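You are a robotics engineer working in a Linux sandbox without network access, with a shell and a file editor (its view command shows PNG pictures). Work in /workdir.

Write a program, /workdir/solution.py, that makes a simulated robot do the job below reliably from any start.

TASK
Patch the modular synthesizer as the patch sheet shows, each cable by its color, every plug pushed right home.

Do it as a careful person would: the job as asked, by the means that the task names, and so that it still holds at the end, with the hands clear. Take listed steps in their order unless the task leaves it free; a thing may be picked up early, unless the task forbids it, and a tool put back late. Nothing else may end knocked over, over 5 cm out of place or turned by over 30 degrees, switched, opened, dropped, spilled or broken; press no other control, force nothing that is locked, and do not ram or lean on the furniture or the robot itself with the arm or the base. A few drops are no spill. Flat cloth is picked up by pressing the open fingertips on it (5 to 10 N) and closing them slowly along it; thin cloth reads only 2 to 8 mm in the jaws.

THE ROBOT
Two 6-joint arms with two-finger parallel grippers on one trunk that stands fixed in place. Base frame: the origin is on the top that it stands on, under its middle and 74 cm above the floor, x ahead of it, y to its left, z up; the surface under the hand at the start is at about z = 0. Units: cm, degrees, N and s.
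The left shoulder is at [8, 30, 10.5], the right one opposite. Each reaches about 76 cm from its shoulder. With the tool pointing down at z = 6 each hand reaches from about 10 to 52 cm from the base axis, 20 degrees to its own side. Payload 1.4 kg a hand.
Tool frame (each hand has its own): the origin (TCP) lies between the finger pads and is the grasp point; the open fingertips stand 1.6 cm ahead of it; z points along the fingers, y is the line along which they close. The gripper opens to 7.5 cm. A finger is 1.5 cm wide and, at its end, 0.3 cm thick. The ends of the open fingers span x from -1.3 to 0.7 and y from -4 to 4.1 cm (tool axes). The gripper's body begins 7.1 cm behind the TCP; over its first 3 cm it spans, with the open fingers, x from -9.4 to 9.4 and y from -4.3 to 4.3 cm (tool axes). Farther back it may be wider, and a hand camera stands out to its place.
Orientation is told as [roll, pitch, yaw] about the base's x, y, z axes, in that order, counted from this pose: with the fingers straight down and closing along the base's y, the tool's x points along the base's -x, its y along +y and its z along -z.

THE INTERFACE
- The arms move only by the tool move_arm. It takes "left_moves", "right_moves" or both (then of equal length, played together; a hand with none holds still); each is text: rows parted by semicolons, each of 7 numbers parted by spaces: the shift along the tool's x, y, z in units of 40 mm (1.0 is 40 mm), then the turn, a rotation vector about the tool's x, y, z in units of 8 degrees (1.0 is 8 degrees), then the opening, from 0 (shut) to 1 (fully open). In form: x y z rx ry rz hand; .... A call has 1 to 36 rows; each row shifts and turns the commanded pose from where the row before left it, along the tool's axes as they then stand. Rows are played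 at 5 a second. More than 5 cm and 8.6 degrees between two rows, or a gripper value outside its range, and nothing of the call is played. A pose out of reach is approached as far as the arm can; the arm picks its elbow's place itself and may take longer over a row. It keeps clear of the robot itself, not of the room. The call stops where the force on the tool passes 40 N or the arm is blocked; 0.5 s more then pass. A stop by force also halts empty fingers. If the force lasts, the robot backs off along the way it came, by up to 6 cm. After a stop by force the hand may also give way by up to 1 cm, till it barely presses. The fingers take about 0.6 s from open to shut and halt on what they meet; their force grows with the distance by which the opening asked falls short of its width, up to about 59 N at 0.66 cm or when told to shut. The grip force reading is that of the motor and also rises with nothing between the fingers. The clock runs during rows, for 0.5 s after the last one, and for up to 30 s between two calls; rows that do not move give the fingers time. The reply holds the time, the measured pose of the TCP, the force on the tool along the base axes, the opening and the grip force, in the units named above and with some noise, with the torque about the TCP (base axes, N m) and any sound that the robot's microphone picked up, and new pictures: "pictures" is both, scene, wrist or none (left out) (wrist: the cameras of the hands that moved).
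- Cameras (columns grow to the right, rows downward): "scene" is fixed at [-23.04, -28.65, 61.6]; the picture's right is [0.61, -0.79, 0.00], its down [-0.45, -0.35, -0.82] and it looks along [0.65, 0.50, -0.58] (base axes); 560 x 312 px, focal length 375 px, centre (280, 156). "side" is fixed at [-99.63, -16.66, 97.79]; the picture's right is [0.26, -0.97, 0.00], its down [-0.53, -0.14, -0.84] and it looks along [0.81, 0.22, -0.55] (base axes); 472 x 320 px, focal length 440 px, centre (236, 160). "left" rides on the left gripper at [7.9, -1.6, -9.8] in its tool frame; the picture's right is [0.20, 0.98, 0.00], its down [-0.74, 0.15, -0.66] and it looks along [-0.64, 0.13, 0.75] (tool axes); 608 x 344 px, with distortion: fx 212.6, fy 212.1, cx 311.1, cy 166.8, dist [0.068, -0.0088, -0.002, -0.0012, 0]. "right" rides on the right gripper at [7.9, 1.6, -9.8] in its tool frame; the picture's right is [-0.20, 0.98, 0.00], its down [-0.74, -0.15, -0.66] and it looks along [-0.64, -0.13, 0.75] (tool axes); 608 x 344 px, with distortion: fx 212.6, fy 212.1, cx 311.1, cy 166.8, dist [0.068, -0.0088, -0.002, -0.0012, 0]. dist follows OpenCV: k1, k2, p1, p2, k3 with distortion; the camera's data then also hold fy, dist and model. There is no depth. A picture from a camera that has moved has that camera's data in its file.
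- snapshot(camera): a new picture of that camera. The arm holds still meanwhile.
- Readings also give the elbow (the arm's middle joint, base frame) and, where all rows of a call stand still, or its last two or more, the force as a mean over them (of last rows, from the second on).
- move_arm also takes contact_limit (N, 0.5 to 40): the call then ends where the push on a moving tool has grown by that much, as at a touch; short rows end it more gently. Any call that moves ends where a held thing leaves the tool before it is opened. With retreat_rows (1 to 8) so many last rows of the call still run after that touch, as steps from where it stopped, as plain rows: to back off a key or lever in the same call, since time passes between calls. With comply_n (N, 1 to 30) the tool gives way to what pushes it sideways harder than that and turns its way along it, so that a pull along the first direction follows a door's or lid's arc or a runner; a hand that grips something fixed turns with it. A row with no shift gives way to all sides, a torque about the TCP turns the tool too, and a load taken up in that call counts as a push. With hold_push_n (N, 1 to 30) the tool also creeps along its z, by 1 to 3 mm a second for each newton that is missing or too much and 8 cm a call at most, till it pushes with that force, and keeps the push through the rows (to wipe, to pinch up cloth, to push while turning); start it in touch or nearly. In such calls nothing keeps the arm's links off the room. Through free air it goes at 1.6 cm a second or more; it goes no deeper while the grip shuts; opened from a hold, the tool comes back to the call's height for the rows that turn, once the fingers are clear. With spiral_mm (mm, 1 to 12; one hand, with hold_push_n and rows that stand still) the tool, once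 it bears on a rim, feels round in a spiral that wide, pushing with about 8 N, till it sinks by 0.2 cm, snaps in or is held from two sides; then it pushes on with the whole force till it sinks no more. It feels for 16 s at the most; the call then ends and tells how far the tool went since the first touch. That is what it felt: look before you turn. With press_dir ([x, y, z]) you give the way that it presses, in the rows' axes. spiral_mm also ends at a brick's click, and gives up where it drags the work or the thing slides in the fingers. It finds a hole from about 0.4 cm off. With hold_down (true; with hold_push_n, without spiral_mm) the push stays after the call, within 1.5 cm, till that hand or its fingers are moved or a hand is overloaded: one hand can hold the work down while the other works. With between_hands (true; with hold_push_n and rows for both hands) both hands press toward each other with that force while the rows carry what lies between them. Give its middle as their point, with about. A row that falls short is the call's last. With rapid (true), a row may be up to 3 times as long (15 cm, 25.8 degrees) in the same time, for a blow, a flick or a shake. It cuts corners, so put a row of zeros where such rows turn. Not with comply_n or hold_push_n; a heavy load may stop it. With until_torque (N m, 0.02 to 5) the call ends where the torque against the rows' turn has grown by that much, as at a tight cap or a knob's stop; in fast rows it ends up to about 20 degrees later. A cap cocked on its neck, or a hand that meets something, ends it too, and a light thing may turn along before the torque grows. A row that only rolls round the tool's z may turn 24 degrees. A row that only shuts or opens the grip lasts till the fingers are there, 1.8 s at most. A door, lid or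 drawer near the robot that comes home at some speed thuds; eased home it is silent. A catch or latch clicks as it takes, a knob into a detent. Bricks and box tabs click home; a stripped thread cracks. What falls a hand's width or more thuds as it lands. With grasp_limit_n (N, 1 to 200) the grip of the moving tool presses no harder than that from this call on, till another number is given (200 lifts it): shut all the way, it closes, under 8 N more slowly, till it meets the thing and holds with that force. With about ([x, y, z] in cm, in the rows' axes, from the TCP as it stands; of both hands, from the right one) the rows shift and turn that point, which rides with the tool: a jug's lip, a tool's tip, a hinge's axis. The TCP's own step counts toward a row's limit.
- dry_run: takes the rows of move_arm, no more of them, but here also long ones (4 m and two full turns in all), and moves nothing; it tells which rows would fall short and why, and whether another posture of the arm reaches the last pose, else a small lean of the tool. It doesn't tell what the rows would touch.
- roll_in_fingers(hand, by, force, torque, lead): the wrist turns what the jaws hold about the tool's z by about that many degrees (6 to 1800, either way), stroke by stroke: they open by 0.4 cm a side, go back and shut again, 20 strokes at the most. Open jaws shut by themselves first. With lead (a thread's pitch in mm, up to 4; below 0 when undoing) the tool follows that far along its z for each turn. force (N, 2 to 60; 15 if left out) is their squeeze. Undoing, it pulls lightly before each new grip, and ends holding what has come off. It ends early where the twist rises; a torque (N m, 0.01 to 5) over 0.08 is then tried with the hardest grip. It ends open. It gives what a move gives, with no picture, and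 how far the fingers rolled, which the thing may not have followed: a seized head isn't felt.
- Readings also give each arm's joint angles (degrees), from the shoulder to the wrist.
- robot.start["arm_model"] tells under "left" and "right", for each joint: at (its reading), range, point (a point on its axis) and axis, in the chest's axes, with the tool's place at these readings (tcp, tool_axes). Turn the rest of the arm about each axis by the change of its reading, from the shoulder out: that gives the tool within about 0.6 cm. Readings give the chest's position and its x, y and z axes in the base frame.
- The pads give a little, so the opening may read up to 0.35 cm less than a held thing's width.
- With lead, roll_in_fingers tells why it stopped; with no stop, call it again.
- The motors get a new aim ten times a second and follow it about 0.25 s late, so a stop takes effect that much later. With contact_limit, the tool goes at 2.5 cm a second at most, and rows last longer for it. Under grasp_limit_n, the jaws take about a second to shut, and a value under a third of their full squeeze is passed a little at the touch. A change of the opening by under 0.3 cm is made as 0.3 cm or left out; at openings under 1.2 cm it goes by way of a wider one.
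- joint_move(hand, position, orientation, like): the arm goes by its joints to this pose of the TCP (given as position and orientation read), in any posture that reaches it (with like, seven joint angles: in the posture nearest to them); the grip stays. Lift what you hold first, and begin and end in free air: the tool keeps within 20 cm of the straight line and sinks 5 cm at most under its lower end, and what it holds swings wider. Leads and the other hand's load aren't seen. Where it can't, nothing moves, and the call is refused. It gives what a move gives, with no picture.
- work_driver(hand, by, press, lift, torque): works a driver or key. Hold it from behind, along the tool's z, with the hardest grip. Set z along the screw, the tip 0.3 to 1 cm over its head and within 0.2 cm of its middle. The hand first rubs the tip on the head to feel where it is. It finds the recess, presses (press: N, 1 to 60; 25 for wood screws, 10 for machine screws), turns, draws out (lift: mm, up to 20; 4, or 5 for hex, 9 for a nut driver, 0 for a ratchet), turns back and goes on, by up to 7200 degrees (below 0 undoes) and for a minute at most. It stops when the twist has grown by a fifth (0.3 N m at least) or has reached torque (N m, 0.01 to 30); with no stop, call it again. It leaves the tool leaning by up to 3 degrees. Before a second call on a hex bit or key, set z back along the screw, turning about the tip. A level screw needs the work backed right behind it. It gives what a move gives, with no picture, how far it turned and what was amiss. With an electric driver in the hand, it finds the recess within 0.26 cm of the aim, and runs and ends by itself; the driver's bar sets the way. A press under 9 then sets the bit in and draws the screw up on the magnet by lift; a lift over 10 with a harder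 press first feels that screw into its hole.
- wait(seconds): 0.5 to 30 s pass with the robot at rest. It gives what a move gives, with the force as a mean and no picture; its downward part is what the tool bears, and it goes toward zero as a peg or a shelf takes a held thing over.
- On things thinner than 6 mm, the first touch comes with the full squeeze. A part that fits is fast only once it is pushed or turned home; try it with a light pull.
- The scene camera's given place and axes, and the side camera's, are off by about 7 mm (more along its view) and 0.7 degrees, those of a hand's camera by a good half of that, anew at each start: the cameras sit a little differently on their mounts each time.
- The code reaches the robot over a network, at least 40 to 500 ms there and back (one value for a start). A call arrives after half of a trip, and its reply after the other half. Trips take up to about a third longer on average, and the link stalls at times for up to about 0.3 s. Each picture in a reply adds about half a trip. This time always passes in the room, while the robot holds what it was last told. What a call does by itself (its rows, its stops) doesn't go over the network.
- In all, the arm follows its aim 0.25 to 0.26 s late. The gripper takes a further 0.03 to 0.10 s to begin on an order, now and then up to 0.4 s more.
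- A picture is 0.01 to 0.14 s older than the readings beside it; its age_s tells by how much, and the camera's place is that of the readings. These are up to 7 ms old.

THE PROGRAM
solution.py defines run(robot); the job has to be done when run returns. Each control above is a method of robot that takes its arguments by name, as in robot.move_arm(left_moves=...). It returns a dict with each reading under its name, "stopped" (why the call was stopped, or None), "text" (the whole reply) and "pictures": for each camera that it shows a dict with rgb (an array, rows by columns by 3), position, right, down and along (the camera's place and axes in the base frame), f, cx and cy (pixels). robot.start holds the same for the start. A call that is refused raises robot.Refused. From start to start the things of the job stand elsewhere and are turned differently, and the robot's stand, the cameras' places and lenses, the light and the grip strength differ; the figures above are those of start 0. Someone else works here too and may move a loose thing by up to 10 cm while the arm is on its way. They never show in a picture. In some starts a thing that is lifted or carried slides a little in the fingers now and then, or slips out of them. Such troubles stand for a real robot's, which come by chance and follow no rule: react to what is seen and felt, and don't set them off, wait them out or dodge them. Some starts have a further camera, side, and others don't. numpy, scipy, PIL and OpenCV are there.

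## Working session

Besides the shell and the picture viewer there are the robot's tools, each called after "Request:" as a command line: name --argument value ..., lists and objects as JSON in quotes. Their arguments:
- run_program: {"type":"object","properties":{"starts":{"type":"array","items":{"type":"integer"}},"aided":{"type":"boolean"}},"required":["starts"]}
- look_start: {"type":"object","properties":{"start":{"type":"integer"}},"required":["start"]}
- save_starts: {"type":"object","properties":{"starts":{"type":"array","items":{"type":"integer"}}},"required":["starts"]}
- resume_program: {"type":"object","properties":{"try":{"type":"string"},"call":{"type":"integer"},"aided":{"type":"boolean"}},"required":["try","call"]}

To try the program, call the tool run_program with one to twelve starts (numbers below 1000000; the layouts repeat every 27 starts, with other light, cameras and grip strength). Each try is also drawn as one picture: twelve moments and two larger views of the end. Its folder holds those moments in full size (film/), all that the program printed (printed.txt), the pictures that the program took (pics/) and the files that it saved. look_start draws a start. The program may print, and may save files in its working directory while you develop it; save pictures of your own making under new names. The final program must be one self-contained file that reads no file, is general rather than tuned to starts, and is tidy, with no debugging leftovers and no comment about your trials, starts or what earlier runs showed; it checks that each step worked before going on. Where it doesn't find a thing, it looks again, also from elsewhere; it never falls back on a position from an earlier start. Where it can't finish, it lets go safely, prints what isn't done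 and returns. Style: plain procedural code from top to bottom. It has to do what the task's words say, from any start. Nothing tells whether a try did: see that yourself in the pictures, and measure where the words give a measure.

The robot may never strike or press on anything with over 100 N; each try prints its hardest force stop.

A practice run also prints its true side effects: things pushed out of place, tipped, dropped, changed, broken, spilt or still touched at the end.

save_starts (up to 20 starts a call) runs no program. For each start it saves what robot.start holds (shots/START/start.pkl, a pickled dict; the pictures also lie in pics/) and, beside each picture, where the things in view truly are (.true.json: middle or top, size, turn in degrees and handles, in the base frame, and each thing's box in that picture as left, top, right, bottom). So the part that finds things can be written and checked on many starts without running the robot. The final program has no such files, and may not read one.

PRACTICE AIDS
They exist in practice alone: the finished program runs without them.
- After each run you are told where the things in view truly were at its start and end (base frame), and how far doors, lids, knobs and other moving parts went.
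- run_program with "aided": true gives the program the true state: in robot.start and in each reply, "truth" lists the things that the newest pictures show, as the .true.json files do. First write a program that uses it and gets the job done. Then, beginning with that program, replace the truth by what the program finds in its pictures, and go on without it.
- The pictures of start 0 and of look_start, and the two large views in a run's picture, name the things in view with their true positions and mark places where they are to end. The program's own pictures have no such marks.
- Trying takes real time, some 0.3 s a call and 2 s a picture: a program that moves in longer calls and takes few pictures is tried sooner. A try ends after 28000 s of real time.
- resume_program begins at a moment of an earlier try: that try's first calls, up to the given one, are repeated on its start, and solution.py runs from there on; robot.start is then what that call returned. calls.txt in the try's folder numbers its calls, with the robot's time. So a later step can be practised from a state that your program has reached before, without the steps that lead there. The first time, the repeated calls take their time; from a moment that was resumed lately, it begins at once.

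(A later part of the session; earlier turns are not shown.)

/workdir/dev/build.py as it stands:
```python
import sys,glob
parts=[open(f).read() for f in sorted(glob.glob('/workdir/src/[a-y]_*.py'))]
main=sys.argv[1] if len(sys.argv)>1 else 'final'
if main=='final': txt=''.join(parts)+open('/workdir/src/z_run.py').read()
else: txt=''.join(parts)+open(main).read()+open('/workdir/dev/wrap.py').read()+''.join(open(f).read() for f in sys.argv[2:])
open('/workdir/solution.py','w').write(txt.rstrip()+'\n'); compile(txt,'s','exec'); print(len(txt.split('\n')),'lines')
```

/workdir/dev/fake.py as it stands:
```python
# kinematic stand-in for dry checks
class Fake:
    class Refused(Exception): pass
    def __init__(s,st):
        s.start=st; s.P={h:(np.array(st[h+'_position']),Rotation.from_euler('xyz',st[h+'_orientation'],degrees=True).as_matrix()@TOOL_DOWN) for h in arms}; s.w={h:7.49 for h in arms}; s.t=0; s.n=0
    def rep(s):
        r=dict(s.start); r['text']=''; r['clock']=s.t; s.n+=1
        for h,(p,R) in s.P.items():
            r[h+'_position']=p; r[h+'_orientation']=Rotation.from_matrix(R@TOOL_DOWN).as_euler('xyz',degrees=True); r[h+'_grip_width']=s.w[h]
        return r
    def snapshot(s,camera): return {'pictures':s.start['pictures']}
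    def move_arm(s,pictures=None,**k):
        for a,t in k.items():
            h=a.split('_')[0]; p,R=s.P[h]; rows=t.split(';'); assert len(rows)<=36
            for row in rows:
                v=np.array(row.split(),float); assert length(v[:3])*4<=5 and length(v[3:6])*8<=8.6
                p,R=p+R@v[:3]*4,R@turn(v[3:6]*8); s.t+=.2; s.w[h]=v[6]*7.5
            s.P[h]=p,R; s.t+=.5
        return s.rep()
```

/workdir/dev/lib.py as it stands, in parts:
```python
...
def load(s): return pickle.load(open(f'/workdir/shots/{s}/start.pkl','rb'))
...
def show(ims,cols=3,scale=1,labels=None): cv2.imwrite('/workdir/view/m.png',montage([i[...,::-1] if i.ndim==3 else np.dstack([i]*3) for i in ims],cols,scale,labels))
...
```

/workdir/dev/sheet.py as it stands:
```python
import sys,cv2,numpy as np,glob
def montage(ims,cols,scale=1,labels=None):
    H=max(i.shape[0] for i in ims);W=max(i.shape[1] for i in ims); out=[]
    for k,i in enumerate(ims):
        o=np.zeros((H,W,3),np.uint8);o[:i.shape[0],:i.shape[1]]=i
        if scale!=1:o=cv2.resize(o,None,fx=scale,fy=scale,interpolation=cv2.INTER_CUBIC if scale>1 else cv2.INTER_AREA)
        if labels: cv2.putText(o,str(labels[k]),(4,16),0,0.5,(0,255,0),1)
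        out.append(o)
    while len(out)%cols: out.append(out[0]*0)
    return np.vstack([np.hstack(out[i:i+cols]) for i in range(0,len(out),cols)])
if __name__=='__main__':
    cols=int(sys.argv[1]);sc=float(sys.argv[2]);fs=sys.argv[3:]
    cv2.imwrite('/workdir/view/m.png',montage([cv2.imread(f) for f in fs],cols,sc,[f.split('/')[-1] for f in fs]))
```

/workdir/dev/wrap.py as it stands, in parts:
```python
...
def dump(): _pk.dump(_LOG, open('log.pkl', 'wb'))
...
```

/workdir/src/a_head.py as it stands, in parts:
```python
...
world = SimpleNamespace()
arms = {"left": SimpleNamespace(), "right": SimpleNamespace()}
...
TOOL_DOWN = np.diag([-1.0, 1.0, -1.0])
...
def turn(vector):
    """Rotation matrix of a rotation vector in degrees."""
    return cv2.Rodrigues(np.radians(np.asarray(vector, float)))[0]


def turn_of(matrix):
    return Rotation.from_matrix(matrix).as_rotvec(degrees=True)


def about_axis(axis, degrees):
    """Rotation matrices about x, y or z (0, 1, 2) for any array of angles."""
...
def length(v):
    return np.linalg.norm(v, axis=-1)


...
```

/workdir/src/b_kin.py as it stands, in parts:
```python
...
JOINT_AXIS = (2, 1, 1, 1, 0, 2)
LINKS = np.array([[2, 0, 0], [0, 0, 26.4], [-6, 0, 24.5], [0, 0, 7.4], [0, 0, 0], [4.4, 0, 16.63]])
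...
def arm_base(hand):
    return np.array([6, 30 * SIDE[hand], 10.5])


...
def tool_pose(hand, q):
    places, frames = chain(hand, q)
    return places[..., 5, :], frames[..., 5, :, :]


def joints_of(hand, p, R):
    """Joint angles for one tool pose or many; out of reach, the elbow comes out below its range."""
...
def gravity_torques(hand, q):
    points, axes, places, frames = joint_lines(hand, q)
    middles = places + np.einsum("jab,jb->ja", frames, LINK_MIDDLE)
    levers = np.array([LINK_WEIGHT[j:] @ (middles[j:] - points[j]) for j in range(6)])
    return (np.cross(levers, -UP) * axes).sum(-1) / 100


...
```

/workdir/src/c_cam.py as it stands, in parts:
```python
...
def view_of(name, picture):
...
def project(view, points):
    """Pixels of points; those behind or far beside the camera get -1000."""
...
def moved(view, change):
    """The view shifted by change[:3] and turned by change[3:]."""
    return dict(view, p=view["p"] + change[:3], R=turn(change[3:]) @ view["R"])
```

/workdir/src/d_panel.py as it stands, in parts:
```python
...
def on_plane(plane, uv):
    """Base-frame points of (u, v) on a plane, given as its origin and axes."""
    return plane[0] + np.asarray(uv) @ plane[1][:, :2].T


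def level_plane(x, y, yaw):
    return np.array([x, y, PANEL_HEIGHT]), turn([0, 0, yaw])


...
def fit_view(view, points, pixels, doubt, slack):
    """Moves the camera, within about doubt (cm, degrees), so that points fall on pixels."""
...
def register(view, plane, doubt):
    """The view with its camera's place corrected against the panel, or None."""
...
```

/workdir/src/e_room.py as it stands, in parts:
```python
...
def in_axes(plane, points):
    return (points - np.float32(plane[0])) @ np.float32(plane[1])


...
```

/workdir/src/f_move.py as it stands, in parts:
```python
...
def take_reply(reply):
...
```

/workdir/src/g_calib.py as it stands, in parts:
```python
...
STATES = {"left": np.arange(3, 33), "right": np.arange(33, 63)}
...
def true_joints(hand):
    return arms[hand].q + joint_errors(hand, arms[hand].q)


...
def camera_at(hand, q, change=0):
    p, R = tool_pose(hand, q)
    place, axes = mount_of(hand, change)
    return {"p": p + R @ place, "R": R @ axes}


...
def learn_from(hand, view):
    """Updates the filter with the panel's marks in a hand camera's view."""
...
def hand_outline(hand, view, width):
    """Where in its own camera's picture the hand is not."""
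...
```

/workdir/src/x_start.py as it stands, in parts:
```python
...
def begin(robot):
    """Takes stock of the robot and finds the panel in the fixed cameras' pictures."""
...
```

View /workdir/view/m.png

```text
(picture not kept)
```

```bash
cd /workdir && cat >> dev/lib.py <<'E'
def runlog(d):
    """calls of a logged run, with pictures loaded lazily"""
    import os
    d=d if d.startswith('/') else glob.glob(f'/workdir/runs/{d}*')[0]
    L=pickle.load(open(d+'/log.pkl','rb')); files=sorted(f for f in glob.glob(d+'/pics/*.png') if not os.path.basename(f).startswith('000'))
    files.sort(key=lambda f:int(os.path.basename(f).split('_')[0])); k=0
    for e in L:
        if e[0]=='call':
            for n,p in e[3].get('pictures',{}).items():
                assert files[k].endswith(n+'.png'),(files[k],n); p['file']=files[k]; k+=1
    return L
def withrgb(p): return p if 'rgb' in p else dict(p,rgb=cv2.imread(p['file'])[...,::-1])
def readq(r,h): return joints_of(h,np.array(r[h+'_position'],float),Rotation.from_euler('xyz',r[h+'_orientation'],degrees=True).as_matrix()@TOOL_DOWN)
def history(L):
    """per move: hand, aims per row, q before, q after, reply"""
    st=L[0][1]; P={h:tool_pose(h,readq(st,h)) for h in arms}; q={h:readq(st,h) for h in arms}; out=[]
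    for e in L:
        if e[0]=='call' and e[1]=='move_arm':
            h=[a for a in e[2] if a.endswith('moves')][0].split('_')[0]; p,R=P[h]; A=[joints_of(h,p,R)]
            for row in e[2][h+'_moves'].split(';'):
                v=np.array(row.split(),float); p,R=p+R@v[:3]*4,R@turn(v[3:6]*8); A.append(joints_of(h,p,R))
            P[h]=p,R; q2=readq(e[3],h); out.append((h,np.array(A),q[h],q2,e[3])); q[h]=q2
    return out
E
cat > dev/t11.py <<'E'
from lib import *
H=history(runlog('022_start1'))
for h,A,q0,q1,r in H[1:26]:
    ja=np.array(r[h+'_joint angles']); 
    print(len(A)-1,' | '.join(f'{A[-1,j]-A[0,j]:6.2f} {q1[j]-q0[j]:6.2f} {A[-1,j]-q1[j]:5.2f}' for j in (0,1,2,3,4)),' chk',(q1[1:4]-ja[[1,3,4]]))
E
cd dev && python3 t11.py
```

```text
12 -16.79 -16.72 -0.07 |  -2.21  -0.05 -2.17 |   1.54   0.15  1.40 |  -3.37  -1.50 -1.87 | -41.97 -40.60 -1.37  chk [ 0.01 -0.01 -0.02]
1   0.97   0.30  0.59 |  -0.85  -0.92 -2.10 |   0.32   0.57  1.15 |   3.69   0.57  1.26 |   4.15   1.25  1.53  chk [-0.01  0.06 -0.06]
1   0.19   0.05  0.74 |   3.47   0.10  1.27 |  -2.40  -0.04 -1.21 |   0.00   0.14  1.12 |   0.23   0.72  1.05  chk [-0.01  0.12 -0.12]
1   0.14   0.30  0.59 |   0.00   0.09  1.18 |  -0.21  -0.50 -0.92 |  -3.17  -0.21 -1.84 |  -2.90  -0.84 -1.02  chk [-0.03  0.12 -0.13]
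1  -0.81  -0.28  0.05 |  -3.40  -0.50 -1.72 |   2.36   0.75  0.69 |   0.00  -0.62 -1.22 |   2.41   0.34  1.06  chk [-0.02 -0.03 -0.05]
2   1.44   1.13  0.36 |  -1.15  -1.09 -1.78 |   1.78   1.60  0.87 |  -1.06  -1.06 -1.22 |  -3.64  -1.69 -0.89  chk [ 0.09 -0.13  0.09]
4   5.02   5.14  0.24 |  -5.52  -5.85 -1.45 |   7.63   7.22  1.29 |   3.83   1.69  0.92 |   2.06   0.22  0.95  chk [ 0.03 -0.01 -0.03]
13  27.42  27.34  0.33 |   6.73   4.04  1.25 |   0.50   0.68  1.11 | -39.83 -37.03 -1.87 |  61.92  61.66  1.21  chk [-0.03  0.06 -0.06]
1   0.06   0.03  0.36 |   0.26   0.36  1.15 |   0.51   0.04  1.58 |  -1.28  -0.98 -2.17 |   0.55   0.87  0.89  chk [-0.07  0.1  -0.04]
1  -0.00   0.17  0.19 |  -2.70  -0.12 -1.42 |   0.47   0.69  1.36 |  -0.30  -0.82 -1.64 |  -2.11  -0.23 -0.98  chk [ 0.01  0.09 -0.06]
1  -0.28  -0.04 -0.05 |   0.00  -0.04 -1.39 |  -2.50   0.25 -1.38 |   3.09   0.43  1.02 |  -0.00  -0.15 -0.83  chk [-0.03  0.04 -0.03]
1  -0.10  -0.05 -0.10 |   2.60   0.19  1.03 |  -0.47  -0.31 -1.54 |   0.00   0.38  0.63 |   0.00   0.04 -0.87  chk [ 0.06 -0.07  0.05]
20 -34.31 -34.32 -0.09 |   4.74   4.55  1.22 |  15.81  12.98  1.29 |  28.50  28.06  1.08 | -83.45 -82.98 -1.35  chk [0.   0.01 0.01]
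18  25.97  25.52  0.36 |  -0.78  -1.14  1.58 | -22.05 -19.31 -1.46 |   0.18   2.55 -1.29 |  55.13  52.56  1.23  chk [0.06 0.01 0.06]
16  23.42  23.49  0.28 | -25.01 -22.15 -1.29 |  30.43  27.91  1.06 | -36.64 -35.99 -1.94 |  34.21  34.49  0.95  chk [ 0.02  0.02 -0.03]
1  -0.66  -0.26 -0.11 |   3.04   0.08  1.67 |   1.45   1.60  0.90 |   3.49   0.43  1.12 |   0.84   0.80  0.99  chk [-0.01  0.02 -0.  ]
1  -0.00   0.01 -0.12 |   0.10   0.16  1.61 |  -2.52   0.14 -1.76 |   0.00   0.21  0.91 |   0.00   0.13  0.86  chk [ 0.05 -0.04  0.01]
1   0.00  -0.09 -0.03 |  -2.96  -0.03 -1.33 |  -0.30  -0.41 -1.65 |  -3.02  -0.43 -1.68 |   0.00   0.10  0.76  chk [ 0.03  0.05 -0.02]
1   0.37   0.34  0.01 |  -0.00  -0.25 -1.07 |   2.66   0.05  0.96 |   3.06  -0.02  1.41 |  -2.29  -0.22 -1.31  chk [ 0.07  0.   -0.04]
17 -36.75 -36.70 -0.04 |  16.66  14.63  0.96 | -18.26 -16.20 -1.10 |  33.90  34.04  1.26 | -67.33 -67.32 -1.31  chk [-0.  -0.1 -0. ]
7  10.99  10.53  0.42 |  -8.77  -6.27 -1.54 |   6.61   4.47  1.04 |  -8.86  -6.09 -1.51 |  19.47  16.96  1.19  chk [ 0.03 -0.03  0.11]
16  15.46  15.44  0.44 | -18.92 -19.23 -1.23 |  19.65  19.65  1.04 | -27.47 -27.49 -1.49 |   5.75   6.23  0.71  chk [-0.    0.03  0.02]
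1   0.54   0.54  0.45 |   3.01   0.95  0.83 |   0.58   0.13  1.48 |   2.86   0.28  1.09 |   0.18   0.07  0.82  chk [-0.05  0.06 -0.  ]
1   0.00  -0.02  0.46 |  -2.18  -0.07 -1.28 |   0.44   0.85  1.08 |  -2.75  -0.06 -1.60 |   0.11   0.15  0.77  chk [-0.02  0.01  0.04]
1   0.00   0.01  0.45 |  -0.05  -0.16 -1.18 |  -2.58  -0.11 -1.40 |  -0.11  -0.20 -1.51 |   0.00   0.13  0.65  chk [0.02 0.   0.04]
```

```bash
cd /workdir && cat > dev/t12.py <<'E'
# register all sweep views, store marks
from lib import *
exec(open('/workdir/dev/fake.py').read())
for name in ('022_start0','022_start1','022_start5'):
    L=runlog(name); begin(Fake(L[0][1])); out=[]; t=time.time(); n=0; seen=set()
    for e in L[1:]:
        if e[0]!='call': continue
        r=e[3]
        if 'clock' in r: take_reply(dict(r,pictures={})); out.append(('q',{h:arms[h].q for h in arms}))
        for h,p in r['pictures'].items():
            v=dict(view_of(h,withrgb(p)),**camera_at(h,true_joints(h))); v['free']=hand_outline(h,v,7.49)
            g=register(v,world.panel,(3,5)); n+=1
            if g is None: print(name,p['file'][-14:],'no'); continue
            pre=np.median(length(project(v,g['marks'][0])-g['marks'][1]))
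            if h in seen and pre>14: print(name,p['file'][-14:],'far',pre); continue
            seen.add(h)
            uv=in_axes(world.panel,g['marks'][0])[:,:2]; d=g['p']-v['p']; a=turn_of(g['R']@v['R'].T)
            learn_from(h,g); v2=dict(v,**camera_at(h,true_joints(h)))
            post=np.median(length(project(v2,on_plane(world.panel,uv))-g['marks'][1]))
            out.append(('view',h,arms[h].q,uv,g['marks'][1],v['lens']))
            if n%4==0 or n<5: print(h,len(uv),f'pre {pre:.1f} post {post:.2f}',d,a,world.state[:3])
    for h in arms: print(h,world.state[STATES[h]].reshape(5,6))
    pickle.dump((out,world.state,{h:arms[h].mount for h in arms}),open(f'/workdir/dev/{name}.pkl','wb')); print((time.time()-t)/n)
E
cd dev && python3 t12.py
```

```text
left 26 pre 4.7 post 0.07 [ 2.17 -0.15  0.12] [0.38 2.36 0.96] [  40.37   10.8  -135.09]
left 25 pre 0.5 post 0.07 [-0.   -0.07  0.02] [-0.05 -0.01  0.12] [  40.36   10.82 -135.11]
left 22 pre 0.2 post 0.07 [ 0.03 -0.05 -0.04] [0.   0.03 0.12] [  40.38   10.85 -135.39]
left 20 pre 1.6 post 0.09 [-0.02 -0.12  0.2 ] [-0.03  0.08 -0.31] [  40.14   10.99 -135.53]
left 22 pre 1.6 post 0.06 [-0.15  0.16  0.08] [-0.08 -0.51 -0.01] [  40.36   11.01 -135.18]
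left 14 pre 2.2 post 0.06 [-0.   -0.03  0.02] [-0.   -0.57 -0.05] [  40.32   10.99 -134.99]
left 16 pre 2.0 post 0.09 [-0.11 -0.08  0.09] [-0.27 -0.02 -0.34] [  40.34   10.95 -135.  ]
left 25 pre 2.3 post 0.12 [-0.09 -0.16 -0.25] [0.23 0.02 0.26] [  40.4    10.91 -135.09]
left 23 pre 0.4 post 0.12 [-0.14 -0.2   0.03] [ 0.35 -0.19  0.07] [  40.37   10.94 -135.14]
left 16 pre 2.0 post 0.10 [ 0.05 -0.17 -0.04] [0.83 0.09 0.48] [  40.31   10.95 -135.22]
left 13 pre 2.2 post 0.08 [ 0.13 -0.2  -0.09] [0.95 0.41 0.33] [  40.32   10.96 -135.2 ]
left 21 pre 1.4 post 0.08 [-0.1  -0.13  0.01] [ 0.09  0.01 -0.14] [  40.3    10.98 -135.16]
left 26 pre 1.4 post 0.10 [-0.06 -0.1   0.25] [ 0.09 -0.41 -0.09] [  40.32   10.99 -135.16]
left 24 pre 0.6 post 0.10 [0.05 0.09 0.12] [-0.08  0.07 -0.23] [  40.32   10.97 -135.16]
right 20 pre 30.5 post 0.11 [-0.27 -0.23 -1.11] [-3.83  0.44 -3.03] [  40.68   11.55 -134.16]
right 19 pre 1.4 post 0.09 [ 0.14 -0.11  0.09] [ 0.19  0.19 -0.02] [  40.46   11.16 -134.82]
right 13 pre 1.6 post 0.08 [-0.12  0.05 -0.17] [-0.51 -0.23  0.02] [  40.39   11.01 -135.04]
right 15 pre 2.0 post 0.11 [ 0.02  0.07 -0.03] [0.02 0.37 0.12] [  40.39   10.98 -135.07]
right 31 pre 1.1 post 0.18 [-0.07  0.31 -0.03] [-0.71 -0.33  0.07] [  40.37   10.9  -135.14]
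right 32 pre 1.1 post 0.15 [-0.04  0.11 -0.13] [ 0.09 -0.22  0.18] [  40.41   10.91 -135.07]
left [[ 0.16 -0.1   0.22  1.41 -0.04 -0.63]
 [ 0.   -0.    0.06  0.12  0.03 -0.02]
 [ 0.   -0.01  0.01  0.28  0.11 -0.22]
 [ 0.   -0.   -0.   -0.    0.   -0.  ]
 [-0.3  -0.08  0.12  0.31  0.04  0.03]]
right [[ 1.15  0.27 -0.15  1.96  3.52  2.61]
 [ 0.    0.01  0.03  0.05 -0.02 -0.01]
 [ 0.    0.02 -0.01  0.13 -0.05 -0.07]
 [ 0.   -0.    0.   -0.    0.   -0.  ]
 [-0.31 -0.56  0.01  0.15 -0.16  0.23]]
0.23967724337297328
right 14 pre 4.8 post 0.13 [-0.94  0.01 -0.54] [-1.25 -2.21  2.73] [ 47.36  -9.56 -40.08]
right 14 pre 0.5 post 0.11 [-0.1  -0.02  0.01] [-0.01 -0.18 -0.18] [ 47.43  -9.56 -40.06]
right 17 pre 2.0 post 0.11 [ 0.02 -0.18 -0.12] [ 0.1  -0.07 -0.28] [ 47.26  -9.54 -39.75]
right 17 pre 2.6 post 0.08 [ 0.23 -0.01  0.03] [ 0.22 -0.14 -0.09] [ 46.88  -9.71 -39.11]
right 20 pre 3.9 post 0.16 [-0.2  -0.11 -0.06] [-0.3  -0.19 -0.12] [ 46.55  -9.77 -39.18]
right 22 pre 0.9 post 0.10 [-0.13 -0.02 -0.02] [-0.11 -0.26 -0.05] [ 46.5   -9.9  -39.19]
right 16 pre 1.4 post 0.07 [-0.01  0.03  0.05] [ 0.05 -0.25  0.15] [ 46.5   -9.89 -39.15]
right 29 pre 2.7 post 0.08 [-0.23  0.09  0.14] [ 0.25 -0.53  0.06] [ 46.53 -10.13 -39.31]
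right 19 pre 1.5 post 0.18 [-0.16  0.39  0.11] [-0.84  0.13 -0.21] [ 46.82 -10.58 -39.91]
right 15 pre 0.6 post 0.15 [ 0.11  0.09 -0.04] [-0.16 -0.19  0.48] [ 46.64 -10.39 -39.58]
right 24 pre 2.7 post 0.15 [-0.19  0.14 -0.33] [-0.13 -0.02  0.16] [ 46.67 -10.4  -39.62]
right 16 pre 1.5 post 0.12 [ 0.04 -0.05  0.14] [ 0.2  -0.01 -0.27] [ 46.72 -10.37 -39.62]
right 22 pre 1.1 post 0.11 [0.01 0.05 0.12] [-0.04 -0.04  0.15] [ 46.7  -10.27 -39.47]
right 12 pre 3.5 post 0.15 [ 0.36 -0.1   0.04] [-0.38  1.01 -0.39] [ 46.71 -10.29 -39.5 ]
right 15 pre 1.7 post 0.11 [ 0.06 -0.1   0.07] [ 0.13  0.09 -0.24] [ 46.72 -10.29 -39.5 ]
left 32 pre 1.3 post 0.09 [-0.04  0.19 -0.15] [-0.64 -0.22  0.21] [ 46.31  -9.45 -38.3 ]
left 18 pre 3.8 post 0.19 [ 0.06 -0.31  0.23] [ 0.04  0.21 -0.03] [ 46.18  -9.14 -37.91]
left 17 pre 1.4 post 0.11 [-0.12  0.1  -0.13] [-0.02 -0.03  0.17] [ 46.2   -9.2  -37.97]
left 18 pre 3.2 post 0.11 [-0.18 -0.13 -0.06] [ 0.05 -0.02 -0.41] [ 46.17  -9.15 -37.9 ]
left 22 pre 4.5 post 0.11 [-0.09 -0.23  0.12] [-0.09 -0.12 -0.47] [ 46.16  -9.13 -37.88]
left [[ 1.56  0.06  0.31  2.26  1.25 -1.09]
 [ 0.    0.03 -0.01  0.17  0.02 -0.  ]
 [ 0.    0.    0.02  0.14  0.05 -0.02]
 [-0.    0.    0.   -0.01  0.   -0.  ]
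 [ 0.07  0.36  0.42  0.15 -0.35 -0.16]]
right [[ 1.04  0.12 -0.06 -0.32  0.64 -3.7 ]
 [ 0.   -0.02  0.05  0.1  -0.14 -0.  ]
 [ 0.    0.01 -0.    0.15  0.02 -0.02]
 [-0.   -0.   -0.    0.   -0.    0.  ]
 [-0.21 -0.2  -0.   -0.4   0.   -0.04]]
0.24572500160762242
left 21 pre 27.6 post 0.10 [ 0.83  1.79 -0.5 ] [2.31 5.17 0.23] [ 48.64   1.46 -89.06]
left 21 pre 0.6 post 0.10 [ 0.26 -0.    0.11] [-0.04  0.45  0.14] [ 48.49   1.48 -89.06]
left 12 pre 6.7 post 0.11 [-0.13 -0.51  0.26] [-0.02  1.05 -0.41] [ 48.27   1.76 -89.87]
left 12 pre 1.6 post 0.09 [ 0.21 -0.04  0.14] [0.31 0.45 0.35] [ 48.26   1.77 -89.93]
left 27 pre 2.3 post 0.11 [ 0.12  0.1  -0.18] [ 0.43  0.17 -0.15] [ 48.     1.61 -90.41]
left 15 pre 1.7 post 0.09 [ 0.13 -0.06 -0.09] [-0.1   0.2   0.08] [ 48.1    1.65 -90.35]
left 23 pre 1.0 post 0.11 [-0.01 -0.11 -0.06] [ 0.16 -0.   -0.16] [ 48.12   1.63 -90.38]
left 25 pre 2.7 post 0.19 [ 0.07 -0.05 -0.11] [ 0.13  0.   -0.38] [ 48.17   1.62 -90.44]
left 27 pre 0.7 post 0.14 [ 0.23 -0.04 -0.02] [ 0.29  0.42 -0.11] [ 48.16   1.61 -90.46]
left 15 pre 1.5 post 0.08 [-0.04  0.03  0.13] [-0.28 -0.19  0.19] [ 48.18   1.61 -90.37]
left 16 pre 1.9 post 0.10 [ 0.11 -0.1   0.07] [-0.23  0.18  0.06] [ 48.17   1.62 -90.35]
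left 14 pre 3.0 post 0.09 [0.05 0.13 0.06] [ 0.37  0.02 -0.03] [ 48.16   1.6  -90.37]
left 13 pre 1.3 post 0.13 [-0.01  0.02 -0.01] [-0.1  -0.31 -0.  ] [ 48.16   1.6  -90.37]
left 19 pre 1.5 post 0.14 [-0.08  0.02 -0.24] [-0.21  0.    0.13] [ 48.16   1.61 -90.36]
left 19 pre 0.4 post 0.08 [-0.13 -0.08  0.13] [ 0.12 -0.24 -0.12] [ 48.15   1.62 -90.35]
right 23 pre 0.2 post 0.09 [-0.07  0.01  0.  ] [-0.02 -0.05 -0.12] [ 49.05   2.95 -88.54]
right 29 pre 2.7 post 0.15 [-0.15  0.21 -0.21] [-0.1  -0.56  0.1 ] [ 49.38   3.44 -87.88]
right 19 pre 3.3 post 0.09 [-0.03  0.4  -0.03] [-0.11  0.07  0.44] [ 49.33   3.33 -87.98]
right 23 pre 1.4 post 0.08 [ 0.21 -0.14 -0.05] [ 0.13  0.44 -0.33] [ 49.33   3.32 -87.99]
right 28 pre 1.8 post 0.13 [-0.06  0.21  0.2 ] [-0.02 -0.05  0.04] [ 49.33   3.28 -88.  ]
left [[ 3.01  0.71 -0.18  4.66 -0.02  0.94]
 [ 0.    0.01  0.04  0.24  0.03  0.  ]
 [ 0.    0.04 -0.01  0.39 -0.02  0.03]
 [-0.   -0.   -0.    0.   -0.    0.  ]
 [ 0.36 -0.13  0.01 -0.04 -0.16  0.05]]
right [[ 3.06 -0.02 -0.64 -2.05  0.76 -0.93]
 [ 0.    0.05  0.02  0.12  0.03  0.  ]
 [ 0.   -0.   -0.04 -0.13  0.05  0.03]
 [-0.   -0.   -0.   -0.   -0.    0.  ]
 [ 0.07 -0.08 -0.41  0.16 -0.59  0.01]]
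0.23769376959119523
```

```bash
cd /workdir && cat > dev/t13.py <<'E'
from lib import *
TR={'022_start0':(41.3,10.8,-135),'022_start1':(46.5,-9.4,-39),'022_start5':(49.9,1.1,-91)}
def lie(h,q,base,links,tilts):
    place=arm_base(h)+base[:3]; axes=turn([base[3],base[4],0])
    for j in range(6):
        axes=axes@turn(tilts[j])@about_axis(JOINT_AXIS[j],q[j]); place=place+axes@(LINKS[j]+links[j])
    return place,axes
for name,tr in TR.items():
    out,state,mounts=pickle.load(open(f'{name}.pkl','rb')); plane=level_plane(*tr)
    for h in arms:
        V=[]; hist=[]
        for e in out:
            if e[0]=='q': hist.append(e[1][h])
            elif e[1]==h:
                _,_,q,uv,px,lens=e; p,R=tool_pose(h,q); v=dict(lens=lens,p=p+R@mounts[h][0],R=R@mounts[h][1])
                g,err=fit_view(v,on_plane(plane,uv),px,(10,20),0.4)
                J=np.column_stack([(project(moved(g,d),on_plane(plane,uv))-project(g,on_plane(plane,uv))).ravel()/.01 for d in np.eye(6)*.01])
                C=np.linalg.inv(J.T@J/0.25**2)
                pl=np.zeros(6)
                for a,b in zip(hist,hist[1:]): pl=np.clip(pl+(b-a)/0.3,-1,1)
                V.append((q,g,C,pl,gravity_torques(h,q)))
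        if len(V)<30: continue
        for label,sig in (('basic',dict()),('base',dict(base=1)),('base+play',dict(base=1,play=1)),('base+sin',dict(base=1,sin=1)),('base+links',dict(base=1,links=1)),('base+tilts',dict(base=1,tilts=1)),('all',dict(base=1,play=1,sin=1,links=1,tilts=1))):
            S=dict(off=[3]*6,give=[.02,.1,.1,.4,.4,.4],back=[.5]*6,mount=[.3]*6,base=[1.]*5,play=[.5]*6,sin=[.5]*12,links=[.2]*18,tilts=[.3]*18)
            keys=['off','give','back','mount']+list(sig); sd=np.concatenate([S[k] for k in keys])
            def unpack(x):
                P={k:np.zeros(len(S[k])) for k in S}; i=0
                for k in keys: P[k]=x[i:i+len(S[k])]; i+=len(S[k])
                return P
            def errs(x):
                P=unpack(x); E=[]
                for q,g,C,pl,ld in V:
                    qq=q+P['off']+P['give']*ld+P['back']*np.tanh(ld/.15)+P['play']*pl*(np.abs(ld)<.3)+P['sin'][:6]*np.sin(np.radians(q))+P['sin'][6:]*np.cos(np.radians(q))
                    p,R=lie(h,qq,P['base'],P['links'].reshape(6,3),P['tilts'].reshape(6,3))
                    E.append(np.r_[g['p']-p-R@(mounts[h][0]+P['mount'][:3]),np.degrees(cv2.Rodrigues(g['R']@(R@turn(P['mount'][3:])@mounts[h][1]).T)[0].ravel())])
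                return np.array(E)
            W=[np.linalg.inv(np.linalg.cholesky(v[2]+np.diag([.05]*3+[.1]*3)**2)) for v in V]
            r=least_squares(lambda x:np.r_[np.concatenate([w@e for w,e in zip(W,errs(x))]),x/sd],np.zeros(len(sd)),method='lm',max_nfev=4*len(sd))
            P=unpack(r.x); print(name,h,len(V),label,f'cost {r.cost:.0f}',errs(r.x).std(0), *( [k+str(P[k]) for k in (list(sig)[-1:] if label!='all' else [])]))
            if label=='base+play': print('   ',{k:P[k] for k in ('off','give','back','mount')})
E
cd dev && time python3 t13.py
```

```text
022_start0 left 47 basic cost 641 [0.15 0.25 0.13 0.48 0.32 0.21]
022_start0 left 47 base cost 148 [0.08 0.08 0.05 0.21 0.2  0.18] base[ 1.08 -0.05 -0.04  0.28 -0.7 ]
022_start0 left 47 base+play cost 67 [0.07 0.07 0.05 0.18 0.19 0.1 ] play[-0.14  0.    0.   -0.17 -0.09 -0.13]
    {'off': array([ 0.16,  0.19,  0.16,  1.66,  0.32, -0.86]), 'give': array([0.  , 0.02, 0.05, 0.16, 0.26, 0.  ]), 'back': array([0.  , 0.01, 0.  , 0.15, 0.08, 0.01]), 'mount': array([-0.27, -0.04,  0.06,  0.41, -0.02,  0.01])}
022_start0 left 47 base+sin cost 142 [0.08 0.08 0.05 0.2  0.21 0.18] sin[-0.07 -0.02 -0.39  0.12 -0.26 -0.01 -0.1   0.06  0.08  0.04  0.02 -0.06]
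022_start0 left 47 base+links cost 145 [0.08 0.09 0.04 0.21 0.2  0.18] links[-0.16  0.   -0.    0.    0.   -0.01 -0.02  0.    0.04  0.04  0.   -0.05  0.04 -0.02  0.01 -0.1  -0.01  0.01]
022_start0 left 47 base+tilts cost 139 [0.08 0.08 0.05 0.2  0.2  0.17] tilts[ 0.03 -0.06 -0.   -0.35 -0.    0.05 -0.03  0.   -0.06 -0.15  0.01  0.07  0.   -0.19 -0.02  0.    0.09 -0.01]
022_start0 left 47 all cost 60 [0.07 0.06 0.04 0.17 0.19 0.09]
022_start1 right 48 basic cost 519 [0.13 0.18 0.1  0.48 0.29 0.23]
022_start1 right 48 base cost 223 [0.1  0.07 0.06 0.2  0.27 0.21] base[ 0.04  0.37  0.25 -0.19 -0.98]
022_start1 right 48 base+play cost 126 [0.09 0.07 0.06 0.17 0.25 0.13] play[-0.12  0.    0.   -0.05 -0.17 -0.13]
    {'off': array([ 0.01,  0.88,  0.49, -0.87,  0.34, -3.5 ]), 'give': array([0.  , 0.  , 0.03, 0.2 , 0.45, 0.03]), 'back': array([0.  , 0.02, 0.01, 0.26, 0.11, 0.28]), 'mount': array([-0.24, -0.22,  0.13, -0.42,  0.04,  0.  ])}
022_start1 right 48 base+sin cost 214 [0.1  0.07 0.06 0.18 0.28 0.21] sin[-0.13  0.04  0.16 -0.26 -0.61  0.03 -0.06  0.09 -0.13  0.03  0.24  0.11]
022_start1 right 48 base+links cost 215 [0.11 0.08 0.06 0.2  0.27 0.21] links[-0.2   0.02  0.01  0.01  0.02  0.05  0.01  0.02  0.02  0.01  0.02  0.05  0.01  0.06  0.02 -0.08 -0.07  0.02]
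022_start1 right 48 base+tilts cost 214 [0.1  0.08 0.06 0.2  0.27 0.21] tilts[-0.02 -0.08  0.    0.07  0.01 -0.07  0.02  0.01 -0.02 -0.03 -0.01  0.15  0.01 -0.06  0.02  0.01  0.   -0.03]
022_start1 right 48 all cost 109 [0.1  0.08 0.05 0.18 0.26 0.12]
022_start5 left 48 basic cost 1367 [0.25 0.29 0.2  0.47 0.55 0.25]
022_start5 left 48 base cost 257 [0.14 0.08 0.1  0.17 0.26 0.17] base[ 2.32  0.05 -0.22 -0.05 -0.69]
022_start5 left 48 base+play cost 179 [0.12 0.06 0.1  0.14 0.2  0.13] play[-0.12  0.    0.   -0.24 -0.11 -0.12]
    {'off': array([ 0.01,  1.18, -0.52,  5.06,  0.18,  0.83]), 'give': array([0.  , 0.01, 0.07, 0.17, 0.74, 0.  ]), 'back': array([ 0.  ,  0.03, -0.01,  0.29, -0.03,  0.02]), 'mount': array([ 0.38, -0.12, -0.03, -0.06, -0.09,  0.02])}
022_start5 left 48 base+sin cost 245 [0.14 0.09 0.1  0.17 0.26 0.16] sin[ 0.23  0.14 -0.14 -0.38 -0.56 -0.08 -0.17  0.76  0.06  0.19 -0.11 -0.07]
022_start5 left 48 base+links cost 249 [0.14 0.09 0.1  0.17 0.26 0.17] links[-0.1   0.01 -0.01  0.    0.01 -0.11 -0.08  0.01  0.16  0.02  0.01 -0.14  0.02  0.04 -0.02  0.11 -0.04 -0.02]
022_start5 left 48 base+tilts cost 248 [0.14 0.09 0.1  0.17 0.25 0.16] tilts[ 0.01 -0.04 -0.   -0.06  0.01  0.02 -0.01  0.    0.34  0.03  0.05  0.09  0.   -0.16  0.04  0.   -0.07  0.01]
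022_start5 left 48 all cost 148 [0.11 0.06 0.09 0.14 0.2  0.1 ]
real	0m56.943s
user	0m55.233s
sys	0m0.110s
```

```bash
cd /workdir
cat > dev/t14.py <<'E'
from lib import *
crops=[]; H={}
for s in range(40):
    st=load(s)
    for n in ('left','right'):
        T=json.load(open(f'/workdir/shots/{s}/pics/000_{n}.true.json'))['things']; im=st['pictures'][n]['rgb']
        for t in T:
            if 'plug' in t['name'] and 'box' in t:
                l,tp,r,b=t['box']
                if max(r-l,b-tp)<30: continue
                c=t['name'].split()[0]; px=im[tp:b,l:r].reshape(-1,3).astype(float); key=np.ptp(px,axis=1) if c!='white' else px.mean(1)
                col=px[np.argsort(-key)[len(px)//25:len(px)//8]].mean(0); bg=np.median(px,0)
                hsv=cv2.cvtColor(np.float32(col[None,None]/255),cv2.COLOR_RGB2HSV)[0,0]; H.setdefault(c,[]).append([*hsv,*cv2.cvtColor(np.float32(bg[None,None]/255),cv2.COLOR_RGB2HSV)[0,0]])
                x,y=(l+r)//2,(tp+b)//2; crops.append((c,cv2.getRectSubPix(np.ascontiguousarray(im),(80,80),(x,y))))
for c,v in H.items():
    v=np.array(v); v[:,0]=np.where(v[:,0]>300,v[:,0]-360,v[:,0]); print(c,len(v),'min',v.min(0),'med',np.median(v,0),'max',v.max(0))
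crops.sort(key=lambda c:c[0]); k=max(1,len(crops)//72); show([c[1] for c in crops[::k]][:84],12,1.9)
E
cd dev && python3 t14.py
```

```text
yellow 12 min [nan nan nan nan nan nan] med [nan nan nan nan nan nan] max [nan nan nan nan nan nan]
green 11 min [nan nan nan nan nan nan] med [nan nan nan nan nan nan] max [nan nan nan nan nan nan]
blue 28 min [215.95   0.46   0.26  40.     0.02   0.16] med [218.31   0.56   0.47 203.54   0.2    0.25] max [219.97   0.63   0.66 221.14   0.43   0.36]
white 38 min [nan nan nan nan nan nan] med [nan nan nan nan nan nan] max [nan nan nan nan nan nan]
red 10 min [4.18 0.62 0.28 3.2  0.15 0.18] med [ 4.65  0.7   0.63 12.74  0.28  0.24] max [ 5.79  0.83  0.79 25.    0.7   0.32]/workdir/dev/t14.py:12: RuntimeWarning: Mean of empty slice.
  col=px[np.argsort(-key)[len(px)//25:len(px)//8]].mean(0); bg=np.median(px,0)
numpy/_core/_methods.py:136: RuntimeWarning: invalid value encountered in divide
  ret = um.true_divide(
numpy/_core/fromnumeric.py:3860: RuntimeWarning: Mean of empty slice.
  return _methods._mean(a, axis=axis, dtype=dtype,
```

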